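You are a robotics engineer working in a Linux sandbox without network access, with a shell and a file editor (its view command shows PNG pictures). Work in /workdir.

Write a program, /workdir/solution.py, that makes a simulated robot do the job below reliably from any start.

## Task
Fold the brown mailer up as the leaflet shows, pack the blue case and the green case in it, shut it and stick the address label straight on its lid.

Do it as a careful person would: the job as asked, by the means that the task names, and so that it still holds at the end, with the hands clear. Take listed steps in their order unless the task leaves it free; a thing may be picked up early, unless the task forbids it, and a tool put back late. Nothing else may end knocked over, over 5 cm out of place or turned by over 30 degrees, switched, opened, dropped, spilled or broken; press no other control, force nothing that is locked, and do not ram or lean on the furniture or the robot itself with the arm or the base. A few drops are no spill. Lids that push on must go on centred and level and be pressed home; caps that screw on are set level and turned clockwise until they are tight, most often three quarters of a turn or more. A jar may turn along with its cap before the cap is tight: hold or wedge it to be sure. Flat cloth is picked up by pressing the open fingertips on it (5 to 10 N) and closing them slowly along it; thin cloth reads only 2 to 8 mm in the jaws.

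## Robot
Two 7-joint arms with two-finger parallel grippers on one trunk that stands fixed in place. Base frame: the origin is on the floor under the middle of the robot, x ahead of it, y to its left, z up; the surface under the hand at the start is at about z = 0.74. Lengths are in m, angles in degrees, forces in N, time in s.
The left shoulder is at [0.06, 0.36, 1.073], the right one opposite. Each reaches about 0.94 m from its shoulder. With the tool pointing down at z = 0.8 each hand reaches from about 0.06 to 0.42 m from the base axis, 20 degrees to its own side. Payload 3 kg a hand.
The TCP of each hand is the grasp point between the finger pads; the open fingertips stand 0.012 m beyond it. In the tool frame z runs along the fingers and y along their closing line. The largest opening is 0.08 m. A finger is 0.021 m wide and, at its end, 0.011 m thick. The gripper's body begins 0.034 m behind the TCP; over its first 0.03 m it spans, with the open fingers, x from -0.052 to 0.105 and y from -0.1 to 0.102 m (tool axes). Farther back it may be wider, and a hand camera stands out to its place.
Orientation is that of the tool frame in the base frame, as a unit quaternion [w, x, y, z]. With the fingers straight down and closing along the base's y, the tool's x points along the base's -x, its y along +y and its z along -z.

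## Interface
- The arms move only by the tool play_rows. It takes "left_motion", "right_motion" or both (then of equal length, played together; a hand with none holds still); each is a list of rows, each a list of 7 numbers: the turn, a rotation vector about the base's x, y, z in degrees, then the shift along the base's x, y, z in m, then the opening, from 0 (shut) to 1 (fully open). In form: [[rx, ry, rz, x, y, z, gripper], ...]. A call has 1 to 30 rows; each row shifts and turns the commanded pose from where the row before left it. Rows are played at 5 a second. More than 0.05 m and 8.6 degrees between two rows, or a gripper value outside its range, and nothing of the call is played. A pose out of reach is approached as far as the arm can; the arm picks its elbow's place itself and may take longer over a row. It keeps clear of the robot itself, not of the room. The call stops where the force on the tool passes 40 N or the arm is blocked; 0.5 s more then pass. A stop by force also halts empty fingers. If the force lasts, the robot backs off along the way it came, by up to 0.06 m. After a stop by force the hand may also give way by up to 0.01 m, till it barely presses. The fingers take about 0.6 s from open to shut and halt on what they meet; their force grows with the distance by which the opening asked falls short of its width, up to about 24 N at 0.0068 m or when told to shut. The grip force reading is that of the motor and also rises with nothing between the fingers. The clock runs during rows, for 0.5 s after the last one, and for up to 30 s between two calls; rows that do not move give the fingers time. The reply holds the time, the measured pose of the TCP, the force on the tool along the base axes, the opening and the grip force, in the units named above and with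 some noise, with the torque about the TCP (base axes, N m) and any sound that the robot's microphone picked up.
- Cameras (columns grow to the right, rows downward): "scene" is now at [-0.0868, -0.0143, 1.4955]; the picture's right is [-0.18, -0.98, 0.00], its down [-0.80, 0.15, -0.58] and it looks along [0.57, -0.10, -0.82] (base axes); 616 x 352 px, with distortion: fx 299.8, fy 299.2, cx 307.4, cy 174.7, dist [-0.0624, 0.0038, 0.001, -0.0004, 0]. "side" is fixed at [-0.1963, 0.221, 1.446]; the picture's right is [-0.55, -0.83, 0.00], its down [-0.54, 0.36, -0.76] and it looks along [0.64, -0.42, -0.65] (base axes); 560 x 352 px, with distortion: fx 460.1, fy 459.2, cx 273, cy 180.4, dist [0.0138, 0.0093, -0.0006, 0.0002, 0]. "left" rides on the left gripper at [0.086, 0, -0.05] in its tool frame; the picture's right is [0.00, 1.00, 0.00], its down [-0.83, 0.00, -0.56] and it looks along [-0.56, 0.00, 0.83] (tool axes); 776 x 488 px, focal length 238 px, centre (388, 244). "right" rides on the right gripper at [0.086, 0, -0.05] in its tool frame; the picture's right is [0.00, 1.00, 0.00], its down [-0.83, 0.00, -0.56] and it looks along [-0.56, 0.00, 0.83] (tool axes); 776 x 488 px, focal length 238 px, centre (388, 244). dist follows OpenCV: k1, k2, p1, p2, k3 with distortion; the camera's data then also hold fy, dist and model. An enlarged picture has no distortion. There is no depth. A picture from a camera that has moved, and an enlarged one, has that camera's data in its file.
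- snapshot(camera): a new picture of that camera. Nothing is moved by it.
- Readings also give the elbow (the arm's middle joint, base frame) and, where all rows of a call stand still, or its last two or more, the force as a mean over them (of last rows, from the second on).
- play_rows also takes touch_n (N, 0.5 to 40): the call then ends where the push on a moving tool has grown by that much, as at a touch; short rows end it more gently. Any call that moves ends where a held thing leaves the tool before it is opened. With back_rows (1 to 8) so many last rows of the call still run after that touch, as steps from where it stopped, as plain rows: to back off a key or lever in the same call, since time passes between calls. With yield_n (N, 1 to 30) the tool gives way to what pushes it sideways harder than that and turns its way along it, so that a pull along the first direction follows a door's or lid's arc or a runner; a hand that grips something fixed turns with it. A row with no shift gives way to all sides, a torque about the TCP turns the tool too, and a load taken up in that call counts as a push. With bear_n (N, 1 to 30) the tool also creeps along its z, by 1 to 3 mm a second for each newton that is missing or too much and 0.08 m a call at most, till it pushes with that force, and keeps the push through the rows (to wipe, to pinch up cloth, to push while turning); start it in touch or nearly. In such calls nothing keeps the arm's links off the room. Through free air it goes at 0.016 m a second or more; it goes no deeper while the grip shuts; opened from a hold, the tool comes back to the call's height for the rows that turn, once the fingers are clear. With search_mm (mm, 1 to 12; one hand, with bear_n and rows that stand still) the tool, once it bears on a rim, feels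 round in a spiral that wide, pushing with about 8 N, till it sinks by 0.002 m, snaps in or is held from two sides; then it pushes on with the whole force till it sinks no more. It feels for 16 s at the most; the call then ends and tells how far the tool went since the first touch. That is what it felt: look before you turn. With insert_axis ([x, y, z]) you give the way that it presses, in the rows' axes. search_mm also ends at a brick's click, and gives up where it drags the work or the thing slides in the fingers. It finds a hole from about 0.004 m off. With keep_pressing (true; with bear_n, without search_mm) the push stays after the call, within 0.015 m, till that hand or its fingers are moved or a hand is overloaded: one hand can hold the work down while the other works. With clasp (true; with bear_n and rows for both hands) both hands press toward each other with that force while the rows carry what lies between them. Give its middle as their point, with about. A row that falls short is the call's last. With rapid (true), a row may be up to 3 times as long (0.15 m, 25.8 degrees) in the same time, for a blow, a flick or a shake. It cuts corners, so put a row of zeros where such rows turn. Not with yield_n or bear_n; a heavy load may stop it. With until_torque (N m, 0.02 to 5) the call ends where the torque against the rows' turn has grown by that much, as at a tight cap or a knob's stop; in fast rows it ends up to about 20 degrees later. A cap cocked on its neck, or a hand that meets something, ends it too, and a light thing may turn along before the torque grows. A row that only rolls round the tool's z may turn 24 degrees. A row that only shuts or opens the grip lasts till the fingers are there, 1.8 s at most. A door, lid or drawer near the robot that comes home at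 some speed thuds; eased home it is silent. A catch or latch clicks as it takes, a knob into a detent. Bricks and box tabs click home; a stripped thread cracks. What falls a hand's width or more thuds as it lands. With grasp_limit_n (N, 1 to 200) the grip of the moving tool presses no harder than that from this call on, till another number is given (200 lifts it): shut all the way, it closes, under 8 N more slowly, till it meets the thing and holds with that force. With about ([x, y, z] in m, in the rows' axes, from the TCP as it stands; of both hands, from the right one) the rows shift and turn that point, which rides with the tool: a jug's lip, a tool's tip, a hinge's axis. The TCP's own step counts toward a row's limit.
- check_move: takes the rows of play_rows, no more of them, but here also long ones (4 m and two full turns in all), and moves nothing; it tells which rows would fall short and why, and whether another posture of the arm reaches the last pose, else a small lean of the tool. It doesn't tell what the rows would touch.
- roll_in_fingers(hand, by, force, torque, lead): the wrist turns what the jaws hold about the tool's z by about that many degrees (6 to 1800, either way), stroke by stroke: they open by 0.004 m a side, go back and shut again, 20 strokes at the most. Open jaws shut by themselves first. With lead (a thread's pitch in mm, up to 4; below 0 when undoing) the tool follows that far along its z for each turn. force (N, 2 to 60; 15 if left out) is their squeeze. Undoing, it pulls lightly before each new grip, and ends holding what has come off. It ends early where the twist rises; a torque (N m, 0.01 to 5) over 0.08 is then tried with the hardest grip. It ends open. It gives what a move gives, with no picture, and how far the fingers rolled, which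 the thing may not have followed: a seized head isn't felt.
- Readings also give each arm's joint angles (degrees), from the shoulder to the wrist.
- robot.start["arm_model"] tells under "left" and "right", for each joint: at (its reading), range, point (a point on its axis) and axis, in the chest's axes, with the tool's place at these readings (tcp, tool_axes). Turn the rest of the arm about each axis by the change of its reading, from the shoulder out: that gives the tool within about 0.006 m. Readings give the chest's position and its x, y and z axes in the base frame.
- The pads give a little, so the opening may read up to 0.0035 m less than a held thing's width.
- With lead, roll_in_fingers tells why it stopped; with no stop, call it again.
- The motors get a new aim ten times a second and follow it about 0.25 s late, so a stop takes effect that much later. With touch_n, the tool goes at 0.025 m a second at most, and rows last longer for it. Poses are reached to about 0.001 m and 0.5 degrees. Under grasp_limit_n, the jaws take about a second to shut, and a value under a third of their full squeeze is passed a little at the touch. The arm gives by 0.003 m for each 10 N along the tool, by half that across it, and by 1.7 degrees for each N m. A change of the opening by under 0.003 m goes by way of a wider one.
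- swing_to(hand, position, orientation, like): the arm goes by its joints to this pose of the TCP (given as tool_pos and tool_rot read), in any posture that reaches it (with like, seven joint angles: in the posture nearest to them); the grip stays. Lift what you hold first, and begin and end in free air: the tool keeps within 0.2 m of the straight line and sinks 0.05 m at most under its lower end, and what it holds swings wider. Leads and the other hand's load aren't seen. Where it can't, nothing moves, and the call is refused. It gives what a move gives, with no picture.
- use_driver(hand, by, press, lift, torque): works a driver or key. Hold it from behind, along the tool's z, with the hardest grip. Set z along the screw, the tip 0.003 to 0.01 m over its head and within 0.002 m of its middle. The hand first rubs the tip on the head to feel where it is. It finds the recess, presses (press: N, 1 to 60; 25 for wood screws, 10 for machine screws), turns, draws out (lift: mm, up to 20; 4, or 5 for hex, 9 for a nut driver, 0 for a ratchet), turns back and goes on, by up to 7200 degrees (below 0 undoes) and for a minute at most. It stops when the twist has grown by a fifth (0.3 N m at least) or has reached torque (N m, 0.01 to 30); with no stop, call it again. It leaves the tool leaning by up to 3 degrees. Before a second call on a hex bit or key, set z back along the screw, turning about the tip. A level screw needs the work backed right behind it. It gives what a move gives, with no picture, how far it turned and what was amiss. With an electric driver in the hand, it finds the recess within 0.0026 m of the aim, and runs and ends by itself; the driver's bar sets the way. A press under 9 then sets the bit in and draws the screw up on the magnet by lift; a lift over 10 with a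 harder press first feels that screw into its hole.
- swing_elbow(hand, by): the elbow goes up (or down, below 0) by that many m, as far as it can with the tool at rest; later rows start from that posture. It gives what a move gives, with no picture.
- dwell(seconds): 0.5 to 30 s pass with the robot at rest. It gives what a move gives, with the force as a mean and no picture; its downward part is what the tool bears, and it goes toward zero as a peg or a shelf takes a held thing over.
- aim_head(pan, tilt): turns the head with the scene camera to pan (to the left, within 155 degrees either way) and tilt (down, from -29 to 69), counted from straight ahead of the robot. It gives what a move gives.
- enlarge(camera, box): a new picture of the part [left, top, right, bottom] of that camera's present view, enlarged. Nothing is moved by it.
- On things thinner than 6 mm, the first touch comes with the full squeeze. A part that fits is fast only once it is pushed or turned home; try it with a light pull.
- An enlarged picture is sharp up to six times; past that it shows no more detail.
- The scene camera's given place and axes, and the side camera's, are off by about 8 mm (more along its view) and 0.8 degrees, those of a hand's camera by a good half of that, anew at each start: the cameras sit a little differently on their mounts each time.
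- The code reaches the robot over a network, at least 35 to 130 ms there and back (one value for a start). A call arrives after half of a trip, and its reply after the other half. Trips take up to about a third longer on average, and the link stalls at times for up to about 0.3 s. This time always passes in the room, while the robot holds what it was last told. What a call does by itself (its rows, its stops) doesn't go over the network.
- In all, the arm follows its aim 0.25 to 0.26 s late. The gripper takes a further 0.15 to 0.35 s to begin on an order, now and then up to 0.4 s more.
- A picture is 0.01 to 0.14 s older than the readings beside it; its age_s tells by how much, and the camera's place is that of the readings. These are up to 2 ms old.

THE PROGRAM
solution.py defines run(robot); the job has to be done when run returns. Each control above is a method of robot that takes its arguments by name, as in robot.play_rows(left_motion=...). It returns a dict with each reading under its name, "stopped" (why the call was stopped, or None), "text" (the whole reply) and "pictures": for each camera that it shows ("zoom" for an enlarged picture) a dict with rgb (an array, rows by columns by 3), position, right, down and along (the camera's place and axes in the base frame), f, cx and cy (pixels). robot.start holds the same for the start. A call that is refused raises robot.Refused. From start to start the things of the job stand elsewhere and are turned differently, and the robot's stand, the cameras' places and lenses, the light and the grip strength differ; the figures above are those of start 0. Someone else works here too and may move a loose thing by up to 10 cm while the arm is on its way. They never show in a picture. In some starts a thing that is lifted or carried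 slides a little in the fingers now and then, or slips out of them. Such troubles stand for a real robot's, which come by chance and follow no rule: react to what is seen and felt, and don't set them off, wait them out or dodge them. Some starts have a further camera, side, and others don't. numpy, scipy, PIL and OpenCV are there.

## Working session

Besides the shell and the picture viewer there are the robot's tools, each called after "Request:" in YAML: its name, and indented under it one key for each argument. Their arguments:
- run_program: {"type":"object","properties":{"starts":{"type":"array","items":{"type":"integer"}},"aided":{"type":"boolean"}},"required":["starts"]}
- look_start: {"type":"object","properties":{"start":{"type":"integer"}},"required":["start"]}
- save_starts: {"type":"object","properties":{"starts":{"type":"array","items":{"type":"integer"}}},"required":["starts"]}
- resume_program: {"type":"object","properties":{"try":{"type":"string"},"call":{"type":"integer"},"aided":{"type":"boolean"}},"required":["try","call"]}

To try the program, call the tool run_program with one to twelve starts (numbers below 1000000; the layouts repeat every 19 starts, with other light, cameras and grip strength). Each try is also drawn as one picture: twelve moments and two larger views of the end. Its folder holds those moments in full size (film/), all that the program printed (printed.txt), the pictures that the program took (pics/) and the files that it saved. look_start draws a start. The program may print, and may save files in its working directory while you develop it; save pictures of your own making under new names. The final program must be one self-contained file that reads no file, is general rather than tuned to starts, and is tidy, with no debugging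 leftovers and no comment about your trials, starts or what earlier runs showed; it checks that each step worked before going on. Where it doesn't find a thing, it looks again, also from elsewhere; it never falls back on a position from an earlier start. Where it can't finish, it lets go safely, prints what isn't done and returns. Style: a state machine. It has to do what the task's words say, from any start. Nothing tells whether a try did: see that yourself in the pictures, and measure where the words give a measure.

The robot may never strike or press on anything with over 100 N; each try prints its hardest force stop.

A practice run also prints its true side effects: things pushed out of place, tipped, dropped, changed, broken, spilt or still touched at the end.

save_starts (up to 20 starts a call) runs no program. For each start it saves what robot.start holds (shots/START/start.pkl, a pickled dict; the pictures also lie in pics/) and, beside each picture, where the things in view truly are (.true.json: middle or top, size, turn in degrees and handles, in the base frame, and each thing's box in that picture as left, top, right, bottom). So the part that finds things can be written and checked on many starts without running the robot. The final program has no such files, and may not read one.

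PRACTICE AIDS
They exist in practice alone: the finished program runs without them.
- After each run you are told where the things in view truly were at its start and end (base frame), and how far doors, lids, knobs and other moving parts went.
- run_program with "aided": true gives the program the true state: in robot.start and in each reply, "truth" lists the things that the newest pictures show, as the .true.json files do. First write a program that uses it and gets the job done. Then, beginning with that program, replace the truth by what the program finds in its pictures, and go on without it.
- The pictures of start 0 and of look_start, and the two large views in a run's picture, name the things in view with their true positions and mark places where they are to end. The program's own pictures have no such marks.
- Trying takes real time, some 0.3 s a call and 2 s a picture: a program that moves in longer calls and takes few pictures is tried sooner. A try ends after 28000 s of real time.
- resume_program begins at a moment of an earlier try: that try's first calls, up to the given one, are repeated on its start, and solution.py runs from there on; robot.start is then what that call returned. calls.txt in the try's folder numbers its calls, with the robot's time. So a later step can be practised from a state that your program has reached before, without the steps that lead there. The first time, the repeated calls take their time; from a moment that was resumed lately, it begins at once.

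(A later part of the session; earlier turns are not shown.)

```bash
cd /workdir/dev; cat fold.py
```

```text
# ---------------------------------------------------------------- the moves of one hand

CRUISE = 240.0  # height of the fingertips on the way
BITE = 22.0     # how far the fingers reach past a flap's edge
ROOF = 126.0    # bend of the tuck while the lid comes down
SWEEP = ((33, 12), (33, 2), (32, -8), (30, -16), (26, -22), (20, -24), (13, -23), (5, -20), (-4, -18), (-15, -15))
DRAGGED = 0.8   # the share of the fingers' way that a dragged blank follows
TIPPED = 28.0   # bend of the lid when the fingers take it


class Worker:
    """The moves are written for the right hand at the mailer's right end, and mirrored for the left hand."""

    def __init__(self, hands, eyes, hand):
        self.hands, self.eyes, self.hand = hands, eyes, hand
        self.side = 1 if hand == "right" else -1
        self.holding = None

    @property
    def site(self):
        return self.eyes.site.facing(self.side)

    @property
    def aim(self):
        return self.hands.aim[self.hand]

    @property
    def width(self):
        return self.hands.width(self.hand)

    def grip(self, *place):
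        return self.site.grip(*place)

    def move(self, *path, **options):
        self.hands.move(self.hand, *path, **options)

    def bear(self, newtons, rest=3, toward=DOWN, **options):
        self.move(self.aim, rest=rest, bear_n=newtons, insert_axis=toward.tolist(), **options)

    def look(self):
        self.eyes.check_mailer()

    def peek(self, tag):
        pass

    @staticmethod
    def overhead(pose):
        return pose.raised(max(0.0, CRUISE + TIP - (pose.p[2] - TABLE) / MM))

    def rise(self, width):
        top = self.overhead(self.aim)
        self.move(top, top.opened(width))

    def fly_over(self, pose, *later):
        """Goes to the cruising height over a pose, in a posture that suits the later poses too."""
        self.rise(pose.width)
        self.hands.swing(self.hand, self.overhead(pose), pose, *later, self.overhead((pose, *later)[-1]))

    def travel(self, pose, *later):
        self.fly_over(pose, *later)
        self.move(pose)

    def approach(self, pose, *later):
        """Goes straight to a pose if the hand is already turned for it, else by way of the cruising height."""
        if np.linalg.norm(turn_between(self.aim.R, pose.R)) < 8 and np.linalg.norm(self.aim.p - pose.p) < 0.2:
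            self.move(pose)
        else:
            self.travel(pose, *later)

    def rest(self):
        """Waits beside the work, with the camera looking at it."""
        self.let_go()
        pose = Site(vec(0.43, -0.34 * self.side, TABLE), -90, self.side).grip((0, 0, 270), DOWN, vec(1, -1, 0), FULL_OPENING)
        if np.linalg.norm(self.aim.p - pose.p) > 0.01 or np.linalg.norm(turn_between(self.aim.R, pose.R)) > 3:
            self.fly_over(pose)

    def draw_off(self):
        """Loosens the fingers and takes them out of whatever they were doing."""
        self.hands.take_over(self.hand)
        self.holding = None
        loose = self.aim.opened(min(FULL_OPENING, self.width + 8))
        for pose in (loose, loose.backed(50), loose.backed(50).raised(30)):
            self.hands.play({self.hand: [pose]}, step=12, rest=1, grasp_limit_n=200)

    def land(self, pose):
        """Comes down to just over a pose and feels for the surface."""
        self.move(pose.raised(3), step=4, rest=2)
        self.bear(4, rest=5)

    # ---- holding

    HOLDS = {"base": ((70, 50, CARD + 4.4), leaning(OUTWARD, 30), OUTWARD, 76),
             "flap": ((138, 0, CARD + 4.4), leaning(OUTWARD, 30), OUTWARD, 68),
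             "wall": ((68, -6, RIM_Z + 7), leaning(OUTWARD, 70) * cos(9) + BACK * sin(9), leaning(OUTWARD, 160), 46),
             "wall's front": ((68, -23, RIM_Z + 7), leaning(OUTWARD, 70) * cos(9) + BACK * sin(9), leaning(OUTWARD, 160), 20),
             "corner": ((69, -34, RIM_Z + 8), leaning(OUTWARD, 74), UP, 0)}

    def hold(self, part):
        """Pins the mailer down with the fingertips, unless they already do."""
        if self.holding == part and self.hands.force(self.hand)[2] > 12:
            return
        place, again = self.HOLDS[part], self.holding == part
        self.let_go()
        if not again:
            self.fly_over(self.grip(*place))
            self.look()
            self.move(self.overhead(self.grip(*place).backed(40)))
        self.move(self.grip(*place).raised(16).backed(40))
        self.look()
        self.move(self.grip(*place).raised(16))
        self.holding = part
        self.land(self.grip(*place))
        self.bear(12, rest=2)
        self.bear(24, rest=4, keep_pressing=True)

    def let_go(self):
        part, self.holding = self.holding, None
        if part:
            self.move(self.aim.raised(20), self.aim.raised(20).backed(40))

    def draw(self, goal):
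        """Presses both fingertips on the flat side flap and draws the mailer to that site."""
        def tips(site, z=CARD):
            return site.facing(self.side).grip((168, 0, z), DOWN, OUTWARD, 54)

        self.travel(tips(self.site, 90), tips(self.site), tips(goal))
        self.look()
        self.move(tips(self.site, 20), step=25)
        self.land(tips(self.site))
        self.bear(9)
        start, end = tips(self.site), tips(goal)
        self.hands.play({self.hand: [Pose(self.aim.p + (end.p - start.p) / DRAGGED, end.R, end.width)]}, step=3, swing=1, bear_n=9)
        self.move(self.aim.raised(90))
        self.look()

    # ---- front and back walls

    def raise_flap(self, flap, newtons, pad):
        """Stands a flat flap up by its edge, so that it stays half raised; with one `pad`, or else with the shut fingers' side."""
        length, along_y = flap.length, flap.outward[1] != 0

        def beside():
            if pad:
                return self.grip(flap.at(length + 7, 1), leaning(flap.outward, 4), OUTWARD if along_y else FRONT, 60, flap.outward, 30)
            return self.grip(flap.at(length + 15, 0), leaning(flap.outward, -1), -flap.outward, 0)

        self.travel(beside().raised(40), beside(), beside().raised(length).shifted(self.site.vector(-flap.outward) * length * MM))
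        self.look()
        self.move(beside().raised(17))
        self.land(beside())
        inward, support = self.site.vector(-flap.outward), self.hands.force(self.hand)[2]
        self.move(self.aim.raised(GIVE * support + 0.5) if support > 2 else beside().raised(-2), rest=1)
        for _ in range(4):
            before = self.hands.measured(self.hand).p
            self.bear(3.5, rest=6, toward=inward)
            if (self.hands.measured(self.hand).p - before) @ inward < 1.2 * MM:
                break
        if support > 2:
            self.bear(4)
        self.bear(newtons, rest=4, toward=inward)
        start = self.aim

        def arc(angle, beyond=0.0):
            radius = length + beyond
            return start.raised(radius * sin(angle)).shifted(inward * (length - radius * cos(angle)) * MM)

        self.move(*[arc(angle) for angle in (0.5, 1.2, 2.2, 3.5, 5, 7, 9, 11, 13, 16, 19, 22, 25, 28)], bear_n=newtons, insert_axis=inward.tolist())
        crept = (self.aim.p - arc(28).p) @ inward / MM
        if crept > 12:
            raise Trouble(f"the {flap.name} slipped off the finger")
        start = start.shifted(inward * crept * MM)
        self.move(*[arc(*stage) for stage in ((36, -0.5), (44, -1.5), (52, -2.5), (62, -3.5), (72, -4), (84, -4))], step=6)
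        self.move(arc(70, 2), arc(55, 10), arc(55, 10).raised(15), step=20)

    def pinch_tuck(self, *later):
        """Stands the half-raised tuck up with one pad and pinches it."""
        def pad(out, up, width=60):
            return self.grip(TUCK_FLAP.at(out, up + 1.5), leaning(OUTWARD, 10), OUTWARD, width, BACK, width / 2)

        self.travel(pad(TUCK + 6, 70), pad(TUCK + 6, 4), *later)
        self.look()
        self.move(pad(TUCK + 6, 20))
        self.move(pad(TUCK + 6, 4), pad(TUCK - 2, 4), step=5)
        self.move(*[pad(TUCK * cos(a) - 1, TUCK * sin(a) - low) for a, low in ((26, 14), (34, 14), (42, 14), (50, 15), (60, 18))], step=5)
        self.move(*[pad(out, TUCK - BITE, width) for out, width in ((17, 52), (13, 44), (9, 36), (6, 28), (4, 20), (3, 12), (1, 2))], step=6)
        self.pinch("tuck flap")

    def pinch(self, name):
        self.move(self.aim.opened(0), rest=1)
        if not 0.5 < self.width < 5:
            raise Trouble(f"the {name} is not between the fingers")

    def draw_back_wall(self):
        """Draws lid and back wall over the base by the tuck, so that the wall stays standing."""
        def drawn(angle, radius=WALL + LID + 1):
            lean, reach = np.interp(angle, [70, 155], [0, 10]), TUCK - BITE - HINGE_Z
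            return self.grip((TUCK_FLAP.crease[0], WALL_Y + radius * cos(angle) - reach * sin(lean), HINGE_Z + radius * sin(angle) + reach * cos(lean)),
                             turn(OUTWARD, lean) @ leaning(OUTWARD, 10), OUTWARD, 0)

        self.pinch_tuck(drawn(80), drawn(150), drawn(84))
        self.move(*[drawn(a) for a in range(10, 151, 10)], step=20, rest=1)
        self.move(*[drawn(a, WALL + LID) for a in (135, 120, 100, 84)], step=30)
        self.move(self.aim.opened(40), rest=1)
        self.move(self.aim.raised(45))

    def outside(self, end, out, up, x=32):
        """The fingers' sides that far outside the crease of the back wall (`end` is 1) or of the front wall (-1)."""
        lean = np.interp(out, [-12, 2], [8, 22]) if end > 0 else 8
        return self.grip((x, end * (WALL_Y + 9 + out), up), leaning(BACK * end, lean), BACK * end, 10)

    def on_wall(self, end, angle, radius=42, x=32):
        return self.outside(end, radius * cos(angle) + HINGE_Z * sin(angle), HINGE_Z + radius * sin(angle) - HINGE_Z * cos(angle), x)

    def crease_wall(self, end):
        """Pushes the front or back wall far over the base, so that it springs back nearly upright."""
        away = self.outside(end, *((90, 45) if end > 0 else (62, 50)))
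        self.travel(away, self.on_wall(end, 149, 52), away)
        self.look()
        way = ((40, 38),) if end > 0 else ((62, 22), (58, 10), (50, 13), (44, 21), (36, 28), (26, 35))
        self.move(*[self.outside(end, *at) for at in way + ((14, 42),)], step=10)
        self.move(*[self.on_wall(end, *at) for at in ((90, 47), (105, 50), (120, 52), (135, 53), (143, 53), (149, 53))], step=8, rest=2)
        self.bear(15)
        self.bear(30, rest=8)
        self.move(*[self.on_wall(end, a, 52) for a in (140, 120, 100, 80)], self.outside(end, 30, 50), away, step=20)

    def nudge_back_wall(self):
        """Pushes the back wall a little past upright; it then stays as upright as its crease allows."""
        away = self.outside(1, 90, 45)
        self.travel(away, self.on_wall(1, 100, 47), away)
        self.look()
        self.move(self.outside(1, 40, 38), self.outside(1, 14, 42), self.on_wall(1, 90, 47), self.on_wall(1, 102, 49), step=10, rest=1)
        self.move(self.on_wall(1, 80, 50), self.outside(1, 30, 50), away, step=20)

    def square_front_wall(self):
        """Pushes the front wall upright with the shut fingers."""
        def pad(out):
            return self.grip((10, -WALL_Y - HINGE_Z - out, 42), leaning(FRONT, 15), OUTWARD, 0, BACK, FINGER)

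        self.travel(pad(32).raised(30), pad(0))
        self.look()
        self.move(pad(32), pad(42 * cos(self.eyes.angles["front wall"]) + 2), step=10)
        self.move(pad(-3), step=2, rest=2)
        self.move(pad(32), pad(32).raised(30), step=15)

    # ---- ears and side walls

    def at_ear(self, end, x, y, width, inner=False):
        """The jaws, or the `inner` finger, that far outside an ear's crease. `end` is 1 at the back, -1 at the front."""
        return self.grip((EAR_X + x, end * (WALL_Y + 6 + y), 36), leaning(OUTWARD, 67), UP, width, FRONT * end, inner * (width + FINGER) / 2)

    def fold_ear(self, end):
        """Sweeps an ear round with one finger, then squeezes it against its wall."""
        jaws, finger = partial(self.at_ear, end), partial(self.at_ear, end, width=46, inner=True)
        self.approach(jaws(33, -WALL_Y, 46).backed(45), finger(33, 32), jaws(-15, 0, 46))
        self.move(finger(33, 32).backed(45))
        self.look()
        self.move(finger(33, 32))
        self.move(*[finger(*at) for at in SWEEP], step=7)
        self.move(*[jaws(-15, y, width) for y, width in ((6, 32), (1, 22), (-2, 14), (-3, 9))], rest=4)
        self.move(*[jaws(*at) for at in ((-15, -6, 26), (-13, -10, 42), (-6, -12, 52), (10, -12, 52))], step=6)
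        self.move(self.aim.backed(65))

    def roll_side(self):
        """Rolls a half-raised side flap over the ears with one finger and presses its tab home. Tells whether it clicked."""
        def finger(x, z, width, lean):
            """While it is high, the hand also leans forward to pass the lid's wing."""
            bow = turn(OUTWARD, np.interp(z, [23, 60], [0, 7]))
            return self.grip((x, -10, z), bow @ leaning(OUTWARD, lean), bow @ FRONT, width, INWARD, width / 2 + FINGER)

        def behind(outer, bend, width, lean):
            """The inner finger behind the inner wall, 16 mm from its edge."""
            inner = outer + bend
            edge = vec(SIDE_X, HINGE_Z) + HINGE_Z * vec(sin(inner), -cos(inner))
            edge += sum(length * vec(cos(a), sin(a)) for length, a in ((WALL, outer), (6.7, outer + bend / 2), (59.5, inner)))
            return finger(*edge - 16 * vec(cos(inner), sin(inner)), width, lean)

        upright = behind(65, 78, 74, 26)
        if self.eyes.angles[f"{self.hand} outer wall"] > 30:
            self.travel(upright.raised(40), upright, finger(32, 23, 44, 0))
            self.look()
            self.move(behind(65, 78, 74, 26), step=15)
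        else:
            self.travel(finger(208, 80, 0, 8), finger(208, 13, 0, 8), upright, finger(32, 23, 44, 0))
            self.look()
            self.move(finger(208, 25, 0, 8), step=25)
            self.move(*[finger(x, z, 0, lean) for x, z, lean in ((208, 13, 8), (199, 13, 11), (193, 19, 14), (186, 27, 16), (177, 34, 17), (166, 40, 17))], step=8)
            self.move(*[behind(*stage) for stage in ((6, 66, 0, 22), (18, 66, 0, 22), (30, 66, 0, 22), (40, 68, 20, 25), (52, 72, 50, 25), (65, 78, 74, 26))], step=12)
        self.move(*[behind(*stage) for stage in ((75, 82, 76, 27), (82, 86, 74, 28), (85, 89, 64, 28), (87, 92, 55, 27), (88, 95, 50, 25))], step=7)
        self.peek("over")
        self.move(*[finger(*stage) for stage in ((33, 50, 46, 19), (33, 40, 44, 12), (32, 30, 44, 5), (32, 23, 44, 0))], step=5)
        return self.latch_side()

    def latch_side(self):
        """Squeezes the two side walls together while the palm presses on them."""
        def jaws(x, z, width):
            return self.grip((x, -10, z), DOWN, FRONT, width)

        before = len(self.hands.heard)
        self.move(*[jaws(x, 23, width) for x, width in ((68, 38), (72, 31), (75, 24), (78, 17), (79, 13))])
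        for squeeze, palm in ((3, 16), (6, 27), (3, 27)):
            self.move(jaws(80, 23, 0), rest=1)
            self.peek("shut")
            self.move(self.aim, rest=4, grasp_limit_n=squeeze)
            self.move(jaws(80, 18, 0), step=2)
            self.bear(10, rest=6)
            self.bear(palm, rest=5)
            self.move(self.aim.opened(15), rest=2, grasp_limit_n=200)
            self.move(jaws(80, 23, 15))
            if "click" in self.hands.heard[before:]:
                break
        self.move(jaws(76, 23, 36), rest=1)
        self.move(jaws(66, 30, 60), jaws(62, 55, 70), jaws(62, 80, 70), step=10)
        return "click" in self.hands.heard[before:]

    # ---- cases

    def take_case(self, find, offset, *later):
        """Grips a case that far from its middle and lifts it. `find` looks for it and gives its site."""
        def jaws(case, z, width=72):
            return case.grip((offset, 0, z), DOWN, OUTWARD, width)

        self.fly_over(jaws(find(), 0), *later)
        self.move(self.overhead(jaws(find(), 0)))
        self.move(jaws(find(), 110))
        case = find()
        self.move(jaws(case, 110), jaws(case, 30))
        self.move(jaws(case, 6), step=10)
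        self.move(jaws(case, 6, 0), rest=2)
        self.move(self.aim.raised(40), step=10, patience=0)
        self.check_case()

    def check_case(self):
        if not 46 < self.width < 56:
            raise Trouble("the case is not between the fingers")

    def carry(self, *path, step=25):
        self.move(*path, step=step, patience=0)
        self.check_case()

    def park_case(self, place, offset):
        def jaws(z, width=0):
            return place.grip((offset, 0, z), DOWN, OUTWARD, width)

        self.carry(self.aim.raised(20), jaws(66), jaws(18))
        self.move(jaws(7), step=4, patience=0)
        self.move(jaws(7, 72), rest=1)
        self.move(jaws(110, 72))

    def pack_case(self, dip, y):
        """Dips the held case into the box, free end first; the hand's body nudges the lid back."""
        def jaws(y, z, width=0, dip=dip):
            return self.grip((28, y, z), turn(OUTWARD, 10) @ leaning(OUTWARD, dip), OUTWARD, width)

        self.carry(self.aim.raised(90), jaws(-60, 130, dip=0).shifted(self.site.vector(OUTWARD) * 0.17), jaws(-60, 130, dip=0))
        self.look()
        self.carry(jaws(-55, 84, dip=0))
        self.carry(jaws(y, 80, dip=0), jaws(y, 70), step=8)
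        self.move(jaws(y, 54), step=4, patience=0)
        self.move(jaws(y, 54, 57), rest=2)
        self.move(jaws(y, 76, 57), jaws(-55, 84, 57), jaws(-55, 130, 57), step=15)

    # ---- lid

    def fold_wing(self):
        """Sweeps a wing of the lid round with one finger, then squeezes it flat on the lid."""
        along = leaning(OUTWARD, 67)

        def finger(x, y):
            return self.grip((WING_X + x, y, 104), along, UP, 56, FRONT, (56 + FINGER) / 2)

        def jaws(x, y, width):
            return self.grip((WING_X + x, y, 104), along, UP, width)

        def start():
            back, lid = self.eyes.slopes()
            return finger(35, WALL_Y + WALL * cos(back) + 50 * cos(lid) + 24)

        self.approach(start().backed(45))
        self.look()
        self.move(start())
        self.move(*[finger(*at) for at in ((35, 50), (35, 30), (34, 12), (30, 0))], step=9)
        self.move(*[finger(*at) for at in ((20, -4), (8, -2), (-8, 4), (-19, 14), (-26, 22))], step=7)
        self.move(*[jaws(-26, y, width) for y, width in ((50, 42), (47, 28), (45, 14), (45, 0))], rest=3)
        self.move(*[jaws(*at) for at in ((-26, 42, 26), (-22, 38, 48), (-10, 32, 70), (10, 32, 76))], step=6)
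        self.move(self.aim.backed(65))

    def crease_tuck(self):
        """Pinches the tuck of the open lid and bends it forward about its crease."""
        def jaws(slope, lean, width=0):
            reach = TUCK - BITE
            return self.grip((36, WALL_Y + (WALL + LID) * cos(slope) - reach * sin(lean), HINGE_Z + (WALL + LID) * sin(slope) + reach * cos(lean)),
                             leaning(FRONT, lean), OUTWARD, width)

        def slope():
            back, lid = self.eyes.slopes()
            return (WALL * back + LID * lid) / (WALL + LID)

        self.travel(jaws(slope(), 0, 80).raised(50), jaws(56, 66), jaws(78, 38))
        self.look()
        self.move(jaws(slope(), 0, 80).raised(50), jaws(slope(), 0, 80), step=20)
        self.pinch("tuck flap")
        taut = dict(bear_n=3, insert_axis=self.site.vector((0, cos(62), sin(62))).tolist())
        self.move(*[jaws(*stage) for stage in zip(np.linspace(slope(), 56, 10), np.linspace(0, 66, 10))], swing=4, **taut)
        self.move(jaws(64, 48), jaws(74, 40), jaws(78, 38))
        self.move(jaws(78, 38, 36), rest=1)
        self.move(self.aim.backed(45))

    def roof(self, back, lid, tuck, lean=None, rear=False):
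        """The pose with one fingertip on the lid and one on the tuck; `back` and `lid` are the slopes of back wall and lid.

        With `lean`, only one of them touches.
        """
        def along(angle):
            return vec(0, cos(angle), sin(angle))

        ridge = vec(36, WALL_Y, HINGE_Z) + WALL * along(back) + LID * along(lid)
        behind = ridge - 28 * along(lid) + HINGE_Z * along(lid - 90)
        before = ridge + 33 * along(lid + tuck) + HINGE_Z * along(lid + tuck - 90)
        if lean is not None:
            return self.grip(behind if rear else before, leaning(FRONT, lean), OUTWARD, 52, BACK if rear else FRONT, 26)
        return self.grip((behind + before) / 2, np.cross(behind - before, OUTWARD), OUTWARD, np.linalg.norm(behind - before))

    def tip_lid(self):
        """Pushes the lid forward by its tuck and bends the tuck in, till both lie between the fingertips."""
        self.travel(self.roof(85, 90, 45, -25).raised(70), self.roof(85, 115, 110), self.roof(85, 155, ROOF), self.roof(85, 178, 90, -12, True))
        self.look()
        (back, lid), tuck = self.eyes.slopes(), self.eyes.angles["tuck flap"]
        start, tipped = self.roof(back, lid - 8, tuck, -25), back + TIPPED
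        self.move(start.raised(45), start.raised(8))
        self.move(*[self.roof(back, *stage) for stage in ((lid - 2, tuck, -25), (tipped - 8, tuck + 8, -25), (tipped - 2, tuck + 18, -22))], step=7)
        self.move(*[self.roof(back, tipped, *stage) for stage in ((76, -16), (87, -8), (97, 0), (107, 4))], step=5, swing=4)
        self.move(self.roof(back, tipped, 110), self.roof(back, tipped + 3, ROOF), rest=2)
        return back

    def tuck_in(self, back):
        """Takes the lid down till the tuck is behind the front wall, then presses it home."""
        self.move(*[self.roof(back, lid, ROOF) for lid in np.linspace(back + TIPPED + 3, 144, 8)], step=5, swing=3)
        self.move(*[self.roof(back, lid, ROOF) for lid in (150, 155)], step=4, swing=3)
        self.peek("down")
        self.move(*[self.roof(back, lid, 90, lean, True) for lid, lean in ((158, 30), (162, 18))], step=4, swing=3)
        self.peek("freed")
        self.move(*[self.roof(back, lid, 90, lean, True) for lid, lean in ((168, 3), (173, -6), (178, -12))], step=4, swing=3)
        self.peek("home")
        self.bear(8, rest=8)
        self.peek("pressed")
        self.move(self.aim.raised(15), step=4)
        self.move(self.aim.raised(60))

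    # ---- label

    @staticmethod
    def pad_at(site, y, z, beyond, pitch, skew, width):
        """The pose in which the point `beyond` mm past the near fingertip lies at (0, y, z); `skew` swings the hand to the left."""
        across, down = vec(0, sin(pitch), cos(pitch)), vec(0, cos(pitch), -sin(pitch))
        return site.grip(vec(0, y, z) - beyond * down, turn(across, -skew) @ down, INWARD, width, -across, width / 2)

    def take_label(self, find):
        """Bends the label's free end up with one pad, pinches it and peels it off. Returns the hand's skew."""
        arm = self.hands.arms[self.hand]

        def lifted(label, skew, angle=0, width=60):
            return self.pad_at(label, -LABEL_THIRD * (0.5 + cos(angle)), FEEDER_Z + LABEL_THIRD * sin(angle), -15, 60, skew, width)

        def beside(label, skew):
            return lifted(label, skew).shifted(lifted(label, skew, 0, 44).p - lifted(label, skew).p)

        def way(skew):
            return [beside(label, skew).backed(30).raised(45), beside(label, skew), lifted(label, skew).raised(90)]

        label = find()
        skew = min((0, 10, 20, 30, 40), key=lambda skew: arm.effort(way(skew)) + arm.effort(self.label_way(skew)) + skew / 100)
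        self.rise(60)
        self.hands.swing(self.hand, *way(skew))
        self.move(beside(find(), skew).backed(30).raised(10))
        label = find()
        self.move(beside(label, skew).backed(25), beside(label, skew), step=8, rest=1)
        for angle, width in ((0, 44), (20, 30), (40, 16), (60, 0)):
            self.move(lifted(label, skew, angle, width), rest=1, patience=0)
        self.move(*[self.aim.shifted(label.vector(by) * MM) for by in ((0, 4, 22), (0, 10, 60))], step=5, patience=0)
        return skew

    def over_lid(self, skew, height, pitch=60, width=0):
        """The pose in which the held label's bend is that high over its place on the lid."""
        return self.pad_at(Site(self.site.point((LABEL_X, 0, 0)), self.site.yaw), -LABEL_THIRD / 2, RIM_Z + height, 7, pitch, skew, width)

    def label_way(self, skew):
        return [self.over_lid(skew, *stage) for stage in ((110, 60), (25, 60), (14, 110), (180, 110))]

    def lay_label(self, skew):
        """Lays the label's far end on the lid, pins it with one finger and draws the other off the glue."""
        bend_at = partial(self.over_lid, skew)
        self.move(self.aim.shifted(vec(0, 0.04, 0.03)), patience=0)
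        self.hands.swing(self.hand, *self.label_way(skew))
        self.look()
        self.move(bend_at(110), bend_at(60), step=15, patience=0)
        self.look()
        self.move(bend_at(48), bend_at(25), bend_at(16, 72), bend_at(14, 90), bend_at(14, 110), step=5, swing=5, patience=0)
        self.move(bend_at(14, 110, 22), rest=2)
        self.bear(3, rest=8)
        self.bear(9, rest=4)
        away = -self.site.vector((0, sin(110), cos(110))) * MM
        for width in (30, 38, 48, 60):
            self.move(self.aim.shifted(away * (width - self.aim.width) / 2).opened(width), rest=2, bear_n=9, insert_axis=DOWN.tolist())
        self.move(self.aim.raised(40), step=5)

    def press_label(self, label):
        """Presses the label down all over with the shut fingertips."""
        for y in (0, -LABEL_THIRD, LABEL_THIRD):
            for x in (-12, 12):
                pose = label.grip((x, y, RIM_Z), DOWN, OUTWARD, 0)
                self.approach(pose.raised(25))
                self.land(pose)
                self.bear(10)
                self.move(pose.raised(25))
        self.move(self.aim.raised(60))


def drag(hands, eyes, places, shift, by):
    """Presses shut fingertips on the blank at these places from its middle, and shifts and turns them about it."""
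    middle = eyes.site.point(MIDDLE)
    poses = {worker.hand: Site(middle + place, 0).grip((0, 0, CARD), DOWN, vec(0, -worker.side, 0), 0) for worker, place in places.items()}
    for worker in places:
        worker.approach(poses[worker.hand].raised(90))
    eyes.check_mailer()
    if np.linalg.norm(eyes.site.point(MIDDLE) - middle) > 20 * MM:
        return
    hands.move_both({hand: [pose.raised(16)] for hand, pose in poses.items()}, step=25)
    hands.move_both({hand: [pose.raised(3)] for hand, pose in poses.items()}, step=4, rest=2)
    hands.move_both({hand: [hands.aim[hand]] for hand in poses}, rest=5, bear_n=4)
    hands.play({worker.hand: [worker.aim.shifted(shift * part + turn(UP, by * part) @ place - place) for part in np.linspace(0, 1, 9)]
                for worker, place in places.items()}, step=3, bear_n=8)
    hands.move_both({hand: [hands.aim[hand].raised(90)] for hand in poses})
    eyes.check_mailer()
```

```bash
cd /workdir/dev; cat job.py; cat dbg.py; cat consts.py
```

```text
# ---------------------------------------------------------------- the job

class Bench:
    """Where there is room for each stage of the work, reckoned from the mat's front right corner (m).

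    The leaflet stands behind the mat, a wall and the feeder to its right, and tall fixtures beside its front left corner.
    """

    def __init__(self, front, right, label):
        edge = self.edge = front - 0.02
        near = max(0.36, np.clip(0.5, edge + 0.06, edge + 0.08))
        easy = max(near, 0.47)
        feeder = label.point((0, 50, 0))[1] + 0.06 * (abs(cos(label.yaw)) + abs(sin(label.yaw)))

        def place(x, from_right, yaw=-90):
            return Site(vec(x, right + from_right, TABLE), yaw)

        self.wall = right - 0.015
        self.turning = place(max(near, edge + 0.105), np.interp(near, [0.36, 0.43], [0.53, 0.48]))
        self.walls = place(near, max(feeder - right + 0.23, np.interp(near, [0.36, 0.43, 0.5, 0.55], [0.55, 0.48, 0.48, 0.43])),
                           np.interp(near, [0.5, 0.55], [-90, -98]))
        self.ends = {"right": place(easy, np.clip(feeder - right + 0.335, 0.48, 0.555)), "left": place(easy, 0.47)}
        self.slots = [place(easy + behind, 0.755, 90) for behind in (0.155, 0.235)]
        self.fixtures = np.array([place(front + behind, 0.875).origin for behind in np.linspace(0.07, 0.14, 4)])

    def room(self, pose):
        """The gap between an upright hand and the tall fixtures, in mm."""
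        outline = [(0, y, 0) for y in np.linspace(-0.09, 0.09, 7)] + [(x, 0, 0) for x in (-0.03, 0.03, 0.06, 0.09)]
        return np.linalg.norm((pose.p + outline @ pose.R.T)[:, None, :2] - self.fixtures[:, :2], axis=2).min() / MM - 33


class State(Enum):
    SURVEY = "finding the things"
    CLEAR = "clearing the cases off the work place"
    ARRANGE = "turning the blank toward the robot"
    FRONT_FLAP = "raising the front wall"
    TUCK_FLAP = "raising the tuck flap"
    BACK_WALL = "standing the back wall up"
    FRONT_WALL = "standing the front wall up"
    RIGHT_EARS = "folding the right ears in"
    RIGHT_FLAP = "raising the right side"
    RIGHT_WALL = "rolling the right side in"
    LEFT_EARS = "folding the left ears in"
    LEFT_FLAP = "raising the left side"
    LEFT_WALL = "rolling the left side in"
    PACK = "packing the cases"
    LEFT_WING = "folding the lid's left wing"
    RIGHT_WING = "folding the lid's right wing"
    SQUARE = "setting the front wall upright"
    TUCK = "creasing the tuck"
    SHUT = "shutting the lid"
    LABEL = "sticking the label on"
    PRESS = "pressing the label down"
    DONE = "done"


class Job:
    """Each state does one step and checks it. It returns the state to go to, or None for the next one."""

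    ATTEMPTS = 6

    def __init__(self, robot):
        self.robot, self.hands = robot, Hands(robot)
        self.eyes = Eyes(robot, self.hands)
        left, right = self.left, self.right = [Worker(self.hands, self.eyes, hand) for hand in HANDS]
        self.bench = None
        self.packed = []
        self.attempt = 0
        self.steps = {
            State.SURVEY: self.survey, State.CLEAR: self.clear, State.ARRANGE: self.arrange,
            State.FRONT_FLAP: self.raise_front, State.TUCK_FLAP: self.raise_tuck,
            State.BACK_WALL: self.stand_back_wall, State.FRONT_WALL: self.stand_front_wall,
            State.RIGHT_EARS: partial(self.fold_ears, right), State.RIGHT_FLAP: partial(self.raise_side, right),
            State.RIGHT_WALL: partial(self.roll_side, right),
            State.LEFT_EARS: partial(self.fold_ears, left), State.LEFT_FLAP: partial(self.raise_side, left),
            State.LEFT_WALL: partial(self.roll_side, left),
            State.PACK: self.pack, State.LEFT_WING: partial(self.fold_wing, left), State.RIGHT_WING: partial(self.fold_wing, right),
            State.SQUARE: self.square, State.TUCK: self.crease_tuck, State.SHUT: self.shut, State.LABEL: self.stick_label, State.PRESS: self.press_label}

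    def run(self, state=State.SURVEY):
        order, entered = list(State), []
        while state is not State.DONE and entered.count(state) < self.ATTEMPTS:
            entered.append(state)
            self.attempt = entered.count(state)
            try:
                state = self.steps[state]() or order[order.index(state) + 1]
            except (Trouble, self.robot.Refused) as trouble:
                print(f"Trouble {state.value}: {trouble}")
                self.recover()
        self.withdraw()
        left_over = [step.value for step in order[order.index(state):-1]]
        print("Not done: " + "; ".join(left_over) if left_over else "The mailer is folded, packed, shut and labelled.")

    def recover(self):
        for worker in (self.left, self.right):
            if not worker.holding:
                worker.draw_off()

    def withdraw(self):
        for worker in (self.left, self.right):
            try:
                worker.rest()
            except (Trouble, self.robot.Refused):
                worker.draw_off()

    def expect(self, name, least):
        self.eyes.check_mailer()
        if self.eyes.angles[name] < least:
            raise Trouble(f"the {name} stands at only {self.eyes.angles[name]:.0f} degrees")

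    def steady(self, worker, left="flap"):
        """Has the other hand hold the mailer for this one: the left hand by that part, the right hand by its wall."""
        holder, part = (self.left, left) if worker is self.right else (self.right, "wall")
        worker.let_go()
        if holder.holding == "base":
            worker.rest()
        holder.hold(part)

    # ---- making room

    def survey(self):
        self.left.rest()
        self.right.rest()
        self.bench = Bench(*self.eyes.survey())
        self.hands.arms["right"].wall = self.bench.wall

    def take_case(self, colour, offsets, goal):
        """Takes the case in a grip that leaves the hand room and lets it go on to the goal. Returns the grip's offset."""
        case, arm = self.eyes.find_case(colour), self.hands.arms["left"]

        def way(heading, offset):
            pose, later = (site.grip((offset, 0, z), DOWN, OUTWARD, 0) for site, z in ((Site(case.origin, heading), 6), (goal, 60)))
            return [self.left.overhead(pose), pose, later, self.left.overhead(later)]

        def find():
            seen = self.eyes.find_case(colour)
            return Site(seen.origin, heading + wrap(seen.yaw - heading, 180))

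        grips = [(heading, offset) for heading in (case.yaw, case.yaw + 180) for offset in offsets]
        for heading, offset in sorted(grips, key=lambda grip: abs(grip[1]) / 20 - min(self.bench.room(way(*grip)[1]), 20) - 2 * sin(grip[0])):
            if arm.postures(way(heading, offset)):
                self.left.take_case(find, offset, way(heading, offset)[2])
                return offset
        raise Trouble(f"the {colour} case is out of reach")

    def clear(self):
        def distance(colour, slot):
            return np.linalg.norm(self.eyes.cases[colour].origin - slot.origin)

        def waiting():
            return [colour for colour in CASES if min(distance(colour, slot) for slot in self.bench.slots) > 12 * MM]

        def room(move):
            colour, slot = move
            other = self.eyes.cases[CASES[colour == CASES[0]]]
            return min(np.linalg.norm(other.point((x, 0, 0)) - slot.point((y, 0, 0))) for x in (-23, 23) for y in (-23, 0, 23))

        for _ in CASES:
            if waiting():
                colour, slot = max(((colour, slot) for colour in waiting() for slot in self.bench.slots), key=room)
                self.left.park_case(slot, self.take_case(colour, (0, -36, 36), slot))
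                self.eyes.find_case(colour)
        if waiting():
            raise Trouble("a case is not where it was put")

    def arrange(self):
        self.left.rest()
        self.eyes.check_mailer()
        for _ in range(10):
            by = wrap(self.bench.walls.yaw - self.eyes.site.yaw)
            shift = (self.bench.turning if abs(by) > 35 else self.bench.walls).point(MIDDLE) - self.eyes.site.point(MIDDLE)
            if np.linalg.norm(shift) < 12 * MM and abs(by) < 4:
                return
            if np.linalg.norm(shift) > 60 * MM:
                self.left.rest()
                drag(self.hands, self.eyes, {self.right: -unit(shift) * 30 * MM}, shift / DRAGGED, 0)
            else:
                by = np.clip(by / DRAGGED, -80, 80)
                apart = turn(UP, -by / 2) @ vec(0, 0.105, 0)
                drag(self.hands, self.eyes, {self.right: -apart, self.left: apart}, shift / DRAGGED, by)
        raise Trouble("the blank does not come to its place")

    def make_room(self, worker):
        """Draws the mailer by its left flap to where this hand has room at its end."""
        goal = self.bench.ends[worker.hand]
        for _ in range(3):
            shift = goal.origin - self.eyes.site.origin
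            if abs(shift[0]) < 20 * MM and -20 * MM < shift[1] * worker.side < 8 * MM and abs(wrap(goal.yaw - self.eyes.site.yaw)) < 7:
                return
            self.left.let_go()
            self.right.rest()
            self.left.draw(goal)

    # ---- folding

    def lifter(self):
        """The hand that has room to raise the front wall and the tuck; the other one pins the base down."""
        lifter, holder = (self.left, self.right) if self.bench.walls.origin[0] < 0.4 else (self.right, self.left)
        if not holder.holding:
            lifter.rest()
        holder.hold("base")
        return lifter

    def by_attempt(self, *choices):
        return choices[(self.attempt - 1) % len(choices)]

    def raise_front(self):
        """Where the flap's edge lies on the table, the pad barely reaches down to it and has to press harder."""
        overhangs = self.eyes.site.point(FRONT_WALL.at(WALL, 0))[0] < self.bench.edge
        self.lifter().raise_flap(FRONT_WALL, *self.by_attempt((7 if overhangs else 10, True), (13, True), (5, True), (12, False), (8, True), (16, True)))
        self.expect("front wall", 22)

    def raise_tuck(self):
        self.lifter().raise_flap(TUCK_EDGE, *self.by_attempt((5, True), (6.5, True), (7, False)))
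        self.expect("tuck flap", 16)

    def stand_back_wall(self):
        self.steady(self.right)
        if self.eyes.angles["back wall"] < 50:
            if self.eyes.angles["tuck flap"] < 16:
                return State.TUCK_FLAP
            self.right.draw_back_wall()
            self.expect("back wall", 50)
        self.right.crease_wall(1)
        self.expect("back wall", 72)

    def stand_front_wall(self):
        self.make_room(self.right)
        self.steady(self.right)
        self.right.crease_wall(-1)
        self.expect("front wall", 72)

    def fold_ears(self, worker):
        self.make_room(worker)
        for end, name in ((-1, "front ear"), (1, "back ear")):
            if self.eyes.angles[f"{worker.hand} {name}"] < 70:
                self.steady(worker)
                worker.fold_ear(end)
                self.expect(f"{worker.hand} {name}", 70)

    def raise_side(self, worker):
        self.steady(worker)
        worker.raise_flap(SIDE_FLAP, 4, pad=True)
        self.eyes.check_mailer()
        if sum(self.eyes.angles[f"{worker.hand} {part}"] for part in ("outer wall", "wall top", "inner wall")) < 18:
            raise Trouble("the side flap did not stay up")

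    def roll_side(self, worker):
        """The first side catches both walls by their ears, so these have to be nearly upright then."""
        self.steady(worker)
        if worker is self.right and self.attempt == 1 and self.eyes.angles["back wall"] < 79:
            worker.nudge_back_wall()
        if not worker.roll_side():
            self.eyes.check_mailer()
            raise Trouble("the tab did not click home")

    # ---- packing, shutting, labelling

    def pack(self):
        for colour in CASES:
            if colour not in self.packed:
                self.steady(self.left)
                self.take_case(colour, (30,), self.left.site)
                self.left.pack_case(*((12, 3) if self.packed else (22, 0)))
                self.eyes.check_packed(colour)
                self.packed.append(colour)

    def fold_wing(self, worker):
        self.steady(worker, "wall's front")
        worker.fold_wing()
        self.expect(f"{worker.hand} lid wing", 88)

    def square(self):
        """Only an upright front wall holds the tuck."""
        if self.eyes.angles["front wall"] < 82:
            self.steady(self.right, "corner")
            self.right.square_front_wall()
            self.expect("front wall", 80 if self.attempt < 3 else 0)

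    def crease_tuck(self):
        self.steady(self.right, "corner")
        self.right.crease_tuck()
        self.expect("tuck flap", 35)

    def shut(self):
        self.steady(self.right, "corner")
        back = self.right.tip_lid()
        self.left.let_go()
        self.right.tuck_in(back)
        self.expect("lid", 80)

    def stick_label(self):
        self.left.rest()
        self.right.lay_label(self.right.take_label(self.eyes.find_label))

    def press_label(self):
        self.right.press_label(self.eyes.find_stuck_label())


def run(robot):
    Job(robot).run()


import sys,pickle,builtins
np.set_printoptions(precision=1,suppress=True,linewidth=220)
class D: log=None; state=''; looks=[]; n=0; pics=[]; told={}
def log(*a):
    D.log=D.log or open('log.txt','w'); builtins.print(*a,file=D.log,flush=True)
def short(n): return {'lid':'lid','tuck flap':'tuck'}.get(n,''.join(w[0] for w in n.split()))
def angs(A): return ' '.join('%s=%.0f'%(short(k),v) for k,v in A.items() if abs(v)>2)
PARTS=['front wall','back wall','lid','tuck flap']+[h+' '+p for h in HANDS for p in('front ear','back ear','outer wall','wall top','inner wall','lid wing')]
class Spy:
    def __init__(s,r): s.r=r; s.start=r.start; s.Refused=r.Refused; s.last=r.start
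    def __getattr__(s,n):
        def f(**k):
            D.n+=1; fr=sys._getframe(1); names=[]
            while fr and fr.f_code.co_name!='run':
                if fr.f_code.co_name not in('move','move_both','play','swing_to','<lambda>','<listcomp>'): names.append('%s:%d'%(fr.f_code.co_name,fr.f_lineno))
                fr=fr.f_back
            try: r=getattr(s.r,n)(**k)
            except s.r.Refused as e: log(D.n,n,names[:2],'REFUSED',str(e)[:300]); raise
            if n in('snapshot','enlarge'): return r
            s.last=r; S=getattr(getattr(D,'E',None),'site',None) or Site(vec(0,0,.74),0); t='%d t%.0f %s'%(D.n,r['clock'],'<'.join(names[:2]))
            for h in HANDS:
                if h+'_motion' in k or k.get('hand')==h or r['stopped']:
                    t+=' %s p%s F%s w%.1f'%(h[0].upper(),S.local(np.array(r[h+'_tool_pos'])).round().astype(int),S.components(np.array(r[h+'_force'])).round().astype(int),r[h+'_gripper_width']*1000)
                    if n=='swing_to' or r['stopped'] or r[h+'_joint angles'][3]>163: t+=' q%s'%np.round(r[h+'_joint angles']).astype(int)
            extra=[l[:260] for l in r['text'].split('\n') if l and not l.startswith(('clock','left_','right_','chest','head','truth'))]
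            extra=[l for l in extra if r['stopped'] or any(w in l for w in('heard','reach','short','meet','itself'))]
            log(t,*extra); return r
        return f
class TruthEyes:
    def __init__(s,robot,hands):
        s.robot,s.hands=robot,hands; s.site=None; s.A={p:0. for p in PARTS}; s.fresh=set(); s.cases={}; s.where={}; s.scene=robot.start['pictures'].get('scene'); D.E=s
        s.angles=type('A',(),{'__getitem__':lambda _,k:s.angle(k)})()
    def shot(s,cam,P=None,size=.25):
        if P is None: r=s.robot.snapshot(camera=cam)
        else:
            s.scene=c=s.scene or s.robot.snapshot(camera='scene')['pictures']['scene']
            d=P-c['position']; z=d@c['along']; u=c['f']*(d@c['right'])/z+c['cx']; v=c['f']*(d@c['down'])/z+c['cy']; Hh,W=c['rgb'].shape[:2]; w=c['f']*size/z; h=w*Hh/W
            r=s.robot.enlarge(camera=cam,box=[int(max(0,u-w)),int(max(0,v-h)),int(min(W,u+w)),int(min(Hh,v+h))])
        D.pics.append((D.n,next(iter(r['pictures'])))); return r.get('truth') or []
    def record(s,kind,T):
        D.looks.append(dict(kind=kind,state=D.state,by=sys._getframe(3).f_code.co_name,pics=D.pics,truth=T,reply={k:v for k,v in s.hands.reply.items() if k not in('pictures','truth','text')},site=s.site and (s.site.origin,s.site.yaw),angles=dict(s.A),fresh=set(s.fresh))); D.pics=[]
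    def take(s,T):
        N={t['name'][13:]:t for t in T if t['name'].startswith('brown mailer')}
        for k,t in N.items():
            if 'now' in t: s.A[k]=t['now']; s.fresh.add(k); s.where[k]=vec(*t['centre'])
        return N
    def angle(s,k):
        if k not in s.fresh and k in s.where:
            keep=D.pics; P=s.where[k]
            if k in('front wall','back wall'): a=s.A[k]; e=1 if k[0]=='b' else -1; P=s.site.point((0,e*(45.6+30*cos(a)),30*sin(a)))
            s.take(s.shot('scene',P,.03))
            for h in HANDS:
                T=s.hands.measured(h); d=T.R.T@(P-T.p)-[.086,0,-.05]; z=d@[-.56,0,.83]; u=388+238*d[1]/z; v=244+238*(d@[-.83,0,-.56])/z; w=238*.03/z
                if k not in s.fresh and z>0 and 10<u<766 and 10<v<478: s.take(s.robot.enlarge(camera=h,box=[int(max(0,u-w)),int(max(0,v-w)),int(min(776,u+w)),int(min(488,v+w))]).get('truth') or [])
            D.pics=keep[:0]
            if k not in s.fresh: log('STALE',k)
        return s.A[k]
    def check_mailer(s):
        s.fresh=set(); T=s.shot('left')+s.shot('right')+(s.shot('scene',s.site.point((0,30,50)),.32) if s.site else s.shot('scene')); N=s.take(T)
        if '' not in N: T+=s.shot('scene',s.site.point((0,0,0)),.04); N=s.take(T)
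        if '' in N:
            t=N['']; c=vec(*t['centre']); yaw=t['yaw']; ys=[yaw]
            for k,a in(('left inner wall',180),('right inner wall',0),('tuck flap',90)):
                if k in N and abs(s.A[k.replace('inner','outer').replace('tuck flap','back wall')])<3:
                    d=vec(*N[k]['pivot'])-c; ys+=[yaw+wrap(np.degrees(np.arctan2(d[1],d[0]))-a-yaw)]*2
            s.site=Site(vec(c[0],c[1],TABLE),np.mean(ys)); s.tilt=t['tilt']
        else: log('NO BASE')
        s.record('mailer',T); log('   look %.0f %.0f yaw %.1f tilt %.0f'%(*s.site.origin[:2]*1000,s.site.yaw,s.tilt),angs(s.A),'stale:',' '.join(short(k) for k in PARTS if k not in s.fresh))
    def slopes(s): return s.angle('back wall'),s.angle('back wall')+s.angle('lid')
    def things(s,T,name): return [Site(vec(*t['centre'][:2],TABLE),t['yaw']) for t in {tuple(t['centre']):t for t in T if t['name']==name}.values()]
    def survey(s):
        s.check_mailer(); T=D.looks[-1]['truth']+s.robot.start['truth']; c=s.things(T,'case')
        if len(c)<2 or not s.things(T,'address label'): T+=s.shot('scene')+s.shot('scene',vec(s.site.origin[0],.15,TABLE),.3); c=s.things(T,'case')
        s.cases=dict(zip(CASES,c)); s.label=(s.things(T,'address label') or s.things(s.shot('scene',vec(s.site.origin[0]+.05,-.43,.8),.25),'address label') or [Site(vec(*LAYOUTS[D.layout][2:],TABLE),-90)])[0]
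        k=min(LAYOUTS,key=lambda k:np.linalg.norm(s.label.origin[:2]-k[2:])); return k[0],k[1],s.label
    def find_case(s,colour):
        T=s.shot('left')+s.shot('scene',vec(.6,.1,TABLE),.4); c=s.things(T,'case'); other=s.cases[CASES[colour==CASES[0]]]
        c=[x for x in c if np.linalg.norm(x.origin-other.origin)>.02]; s.record('case',T)
        if c: s.cases[colour]=c[0]
        log('   case',colour,s.cases[colour].origin*1000,s.cases[colour].yaw,len(c)); return s.cases[colour]
    def check_packed(s,colour):
        s.check_mailer(); T=[t for t in D.looks[-1]['truth'] if t['name']=='case']
        print('  cases',{(*s.site.local(vec(*t['centre'])).round().tolist(),round(wrap(t['yaw']-s.site.yaw,180)),t['tilt']) for t in T}); s.cases[colour]=min(s.things(T,'case'),key=lambda x:np.linalg.norm(x.origin-s.site.origin))
    def find_label(s):
        T=s.shot('right')+s.shot('scene',s.label.point((0,0,75)),.15); s.label=(s.things(T,'address label') or [s.label])[0]; s.record('label',T); return s.label
    def find_stuck_label(s):
        s.check_mailer(); T=D.looks[-1]['truth']; t=[t for t in T if t['name']=='address label']
        if not t: raise Trouble('no label')
        print('  label',s.site.local(vec(*t[0]['centre'])),wrap(t[0]['yaw']-s.site.yaw),t[0]['tilt']); return s.things(t,'address label')[0]
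def run(robot):
    if 'arm_model' not in robot.start: robot.start['arm_model']=MODEL
    global Eyes
    if TRUTH: Eyes=TruthEyes
    job=Job(Spy(robot)); D.E=job.eyes; D.model=robot.start['arm_model']
    def told(state,f):
        def g():
            D.state=state.name; log('=====',state.name,'call',D.n)
            try: return f()
            finally:
                A=getattr(job.eyes,'A',None) or job.eyes.angles; S=job.eyes.site
                print('%s t%.0f #%d'%(state.name,job.hands.reply['clock'],D.n),'@%.0f %.0f %.0f'%(*S.origin[:2]*1000,S.yaw) if S else '',angs({k:v for k,v in A.items() if abs(v-D.told.get(k,0))>3}))
                D.told.update({k:v for k,v in A.items() if abs(v-D.told.get(k,0))>3})
                pickle.dump(dict(looks=D.looks,model=D.model),open('looks.pkl','wb'))
        return g
    job.steps={k:told(k,f) for k,f in job.steps.items()}
    first=tweak(job)
    if first is not False: job.run(*[first] if first else [])
def tweak(job): pass
def begin(job,layout,**holding):
    D.layout=layout; job.bench=Bench(*job.eyes.survey()); job.hands.arms['right'].wall=job.bench.wall
    for h,part in holding.items(): getattr(job,h).holding=part
def peek(w,tag,keys,cam=None,P=None):
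    E=w.eyes; T=E.shot(cam or w.hand,P,.05); D.pics=[]; N=E.take(T); S=w.site; H=w.hands; b=N.get('')
    log('  PEEK %s #%d'%(tag,D.n),S.local(H.measured(w.hand).p),'F',S.components(H.force(w.hand)),'w%.1f'%w.width,' '.join('%s=%s'%(short(k),N[k]['now']) for k in N if short(k) in keys.split()),'box %s %d t%d'%(S.local(vec(*b['centre']))[:2].round().astype(int),wrap(b['yaw']-S.yaw),b['tilt']) if b else '')
TRUTH=True
LAYOUTS=[(0.272, -0.554, 0.456, -0.49), (0.432, -0.514, 0.675, -0.398), (0.356, -0.51, 0.571, -0.422), (0.348, -0.518, 0.498, -0.437), (0.22, -0.518, 0.513, -0.339), (0.308, -0.566, 0.416, -0.479), (0.516, -0.514, 0.797, -0.39), (0.376, -0.57, 0.434, -0.477), (0.412, -0.586, 0.65, -0.473), (0.264, -0.606, 0.549, -0.439), (0.42, -0.514, 0.64, -0.358), (0.452, -0.51, 0.561, -0.444), (0.412, -0.498, 0.625, -0.434), (0.48, -0.566, 0.661, -0.47), (0.264, -0.574, 0.551, -0.466), (0.336, -0.602, 0.603, -0.527), (0.428, -0.522, 0.496, -0.402), (0.44, -0.522, 0.515, -0.418), (0.404, -0.534, 0.629, -0.439)]
MODEL={'left': {'at': [20.43, -3.72, 5.09, 125.94, 0.39, 57.77, 25.32], 'range': [[-164.0, 164.0], [-99.0, 99.0], [-164.0, 164.0], [6.0, 174.0], [-164.0, 164.0], [-33.0, 179.0], [-209.0, 119.0]], 'point': [[0.06, 0.36, 0.0], [0.06, 0.36, 0.0], [0.0408, 0.3672, 0.3153], [0.1151, 0.3317, 0.3207], [0.4483, 0.1735, 0.1856], [0.4483, 0.1735, 0.1856], [0.5278, 0.1359, 0.0786]], 'axis': [[0.0, 0.0, -1.0], [0.3491, 0.9371, 0.0], [0.0608, -0.0227, -0.9979], [0.4307, 0.9025, 0.0058], [-0.7647, 0.3615, 0.5334], [0.4274, 0.9041, 0.0], [0.0, 0.0, 1.0]], 'slides': [False, False, False, False, False, False, False], 'tcp': [0.5278, 0.1359, -0.0214], 'tool_axes': [[-1.0, -0.0003, 0.0], [-0.0003, 1.0, 0.0], [0.0, 0.0, -1.0]]}, 'right': {'at': [3.0, -0.87, 0.99, 130.07, 0.02, 50.8, 3.96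], 'range': [[-164.0, 164.0], [-99.0, 99.0], [-164.0, 164.0], [6.0, 174.0], [-164.0, 164.0], [-33.0, 179.0], [-209.0, 119.0]], 'point': [[0.06, -0.36, 0.0], [0.06, -0.36, 0.0], [0.0552, -0.3603, 0.316], [0.1375, -0.3545, 0.3172], [0.4864, -0.3302, 0.1385], [0.4864, -0.3302, 0.1385], [0.5742, -0.3241, 0.0315]], 'axis': [[0.0, 0.0, 1.0], [-0.0524, 0.9986, 0.0], [-0.0152, -0.0008, 0.9999], [-0.0696, 0.9976, -0.0003], [0.7731, 0.0538, -0.632], [-0.0694, 0.9976, 0.0], [0.0001, 0.0, -1.0]], 'slides': [False, False, False, False, False, False, False], 'tcp': [0.5742, -0.3241, -0.0685], 'tool_axes': [[-1.0, -0.0003, -0.0001], [-0.0003, 1.0, 0.0], [0.0001, 0.0, -1.0]]}}
```

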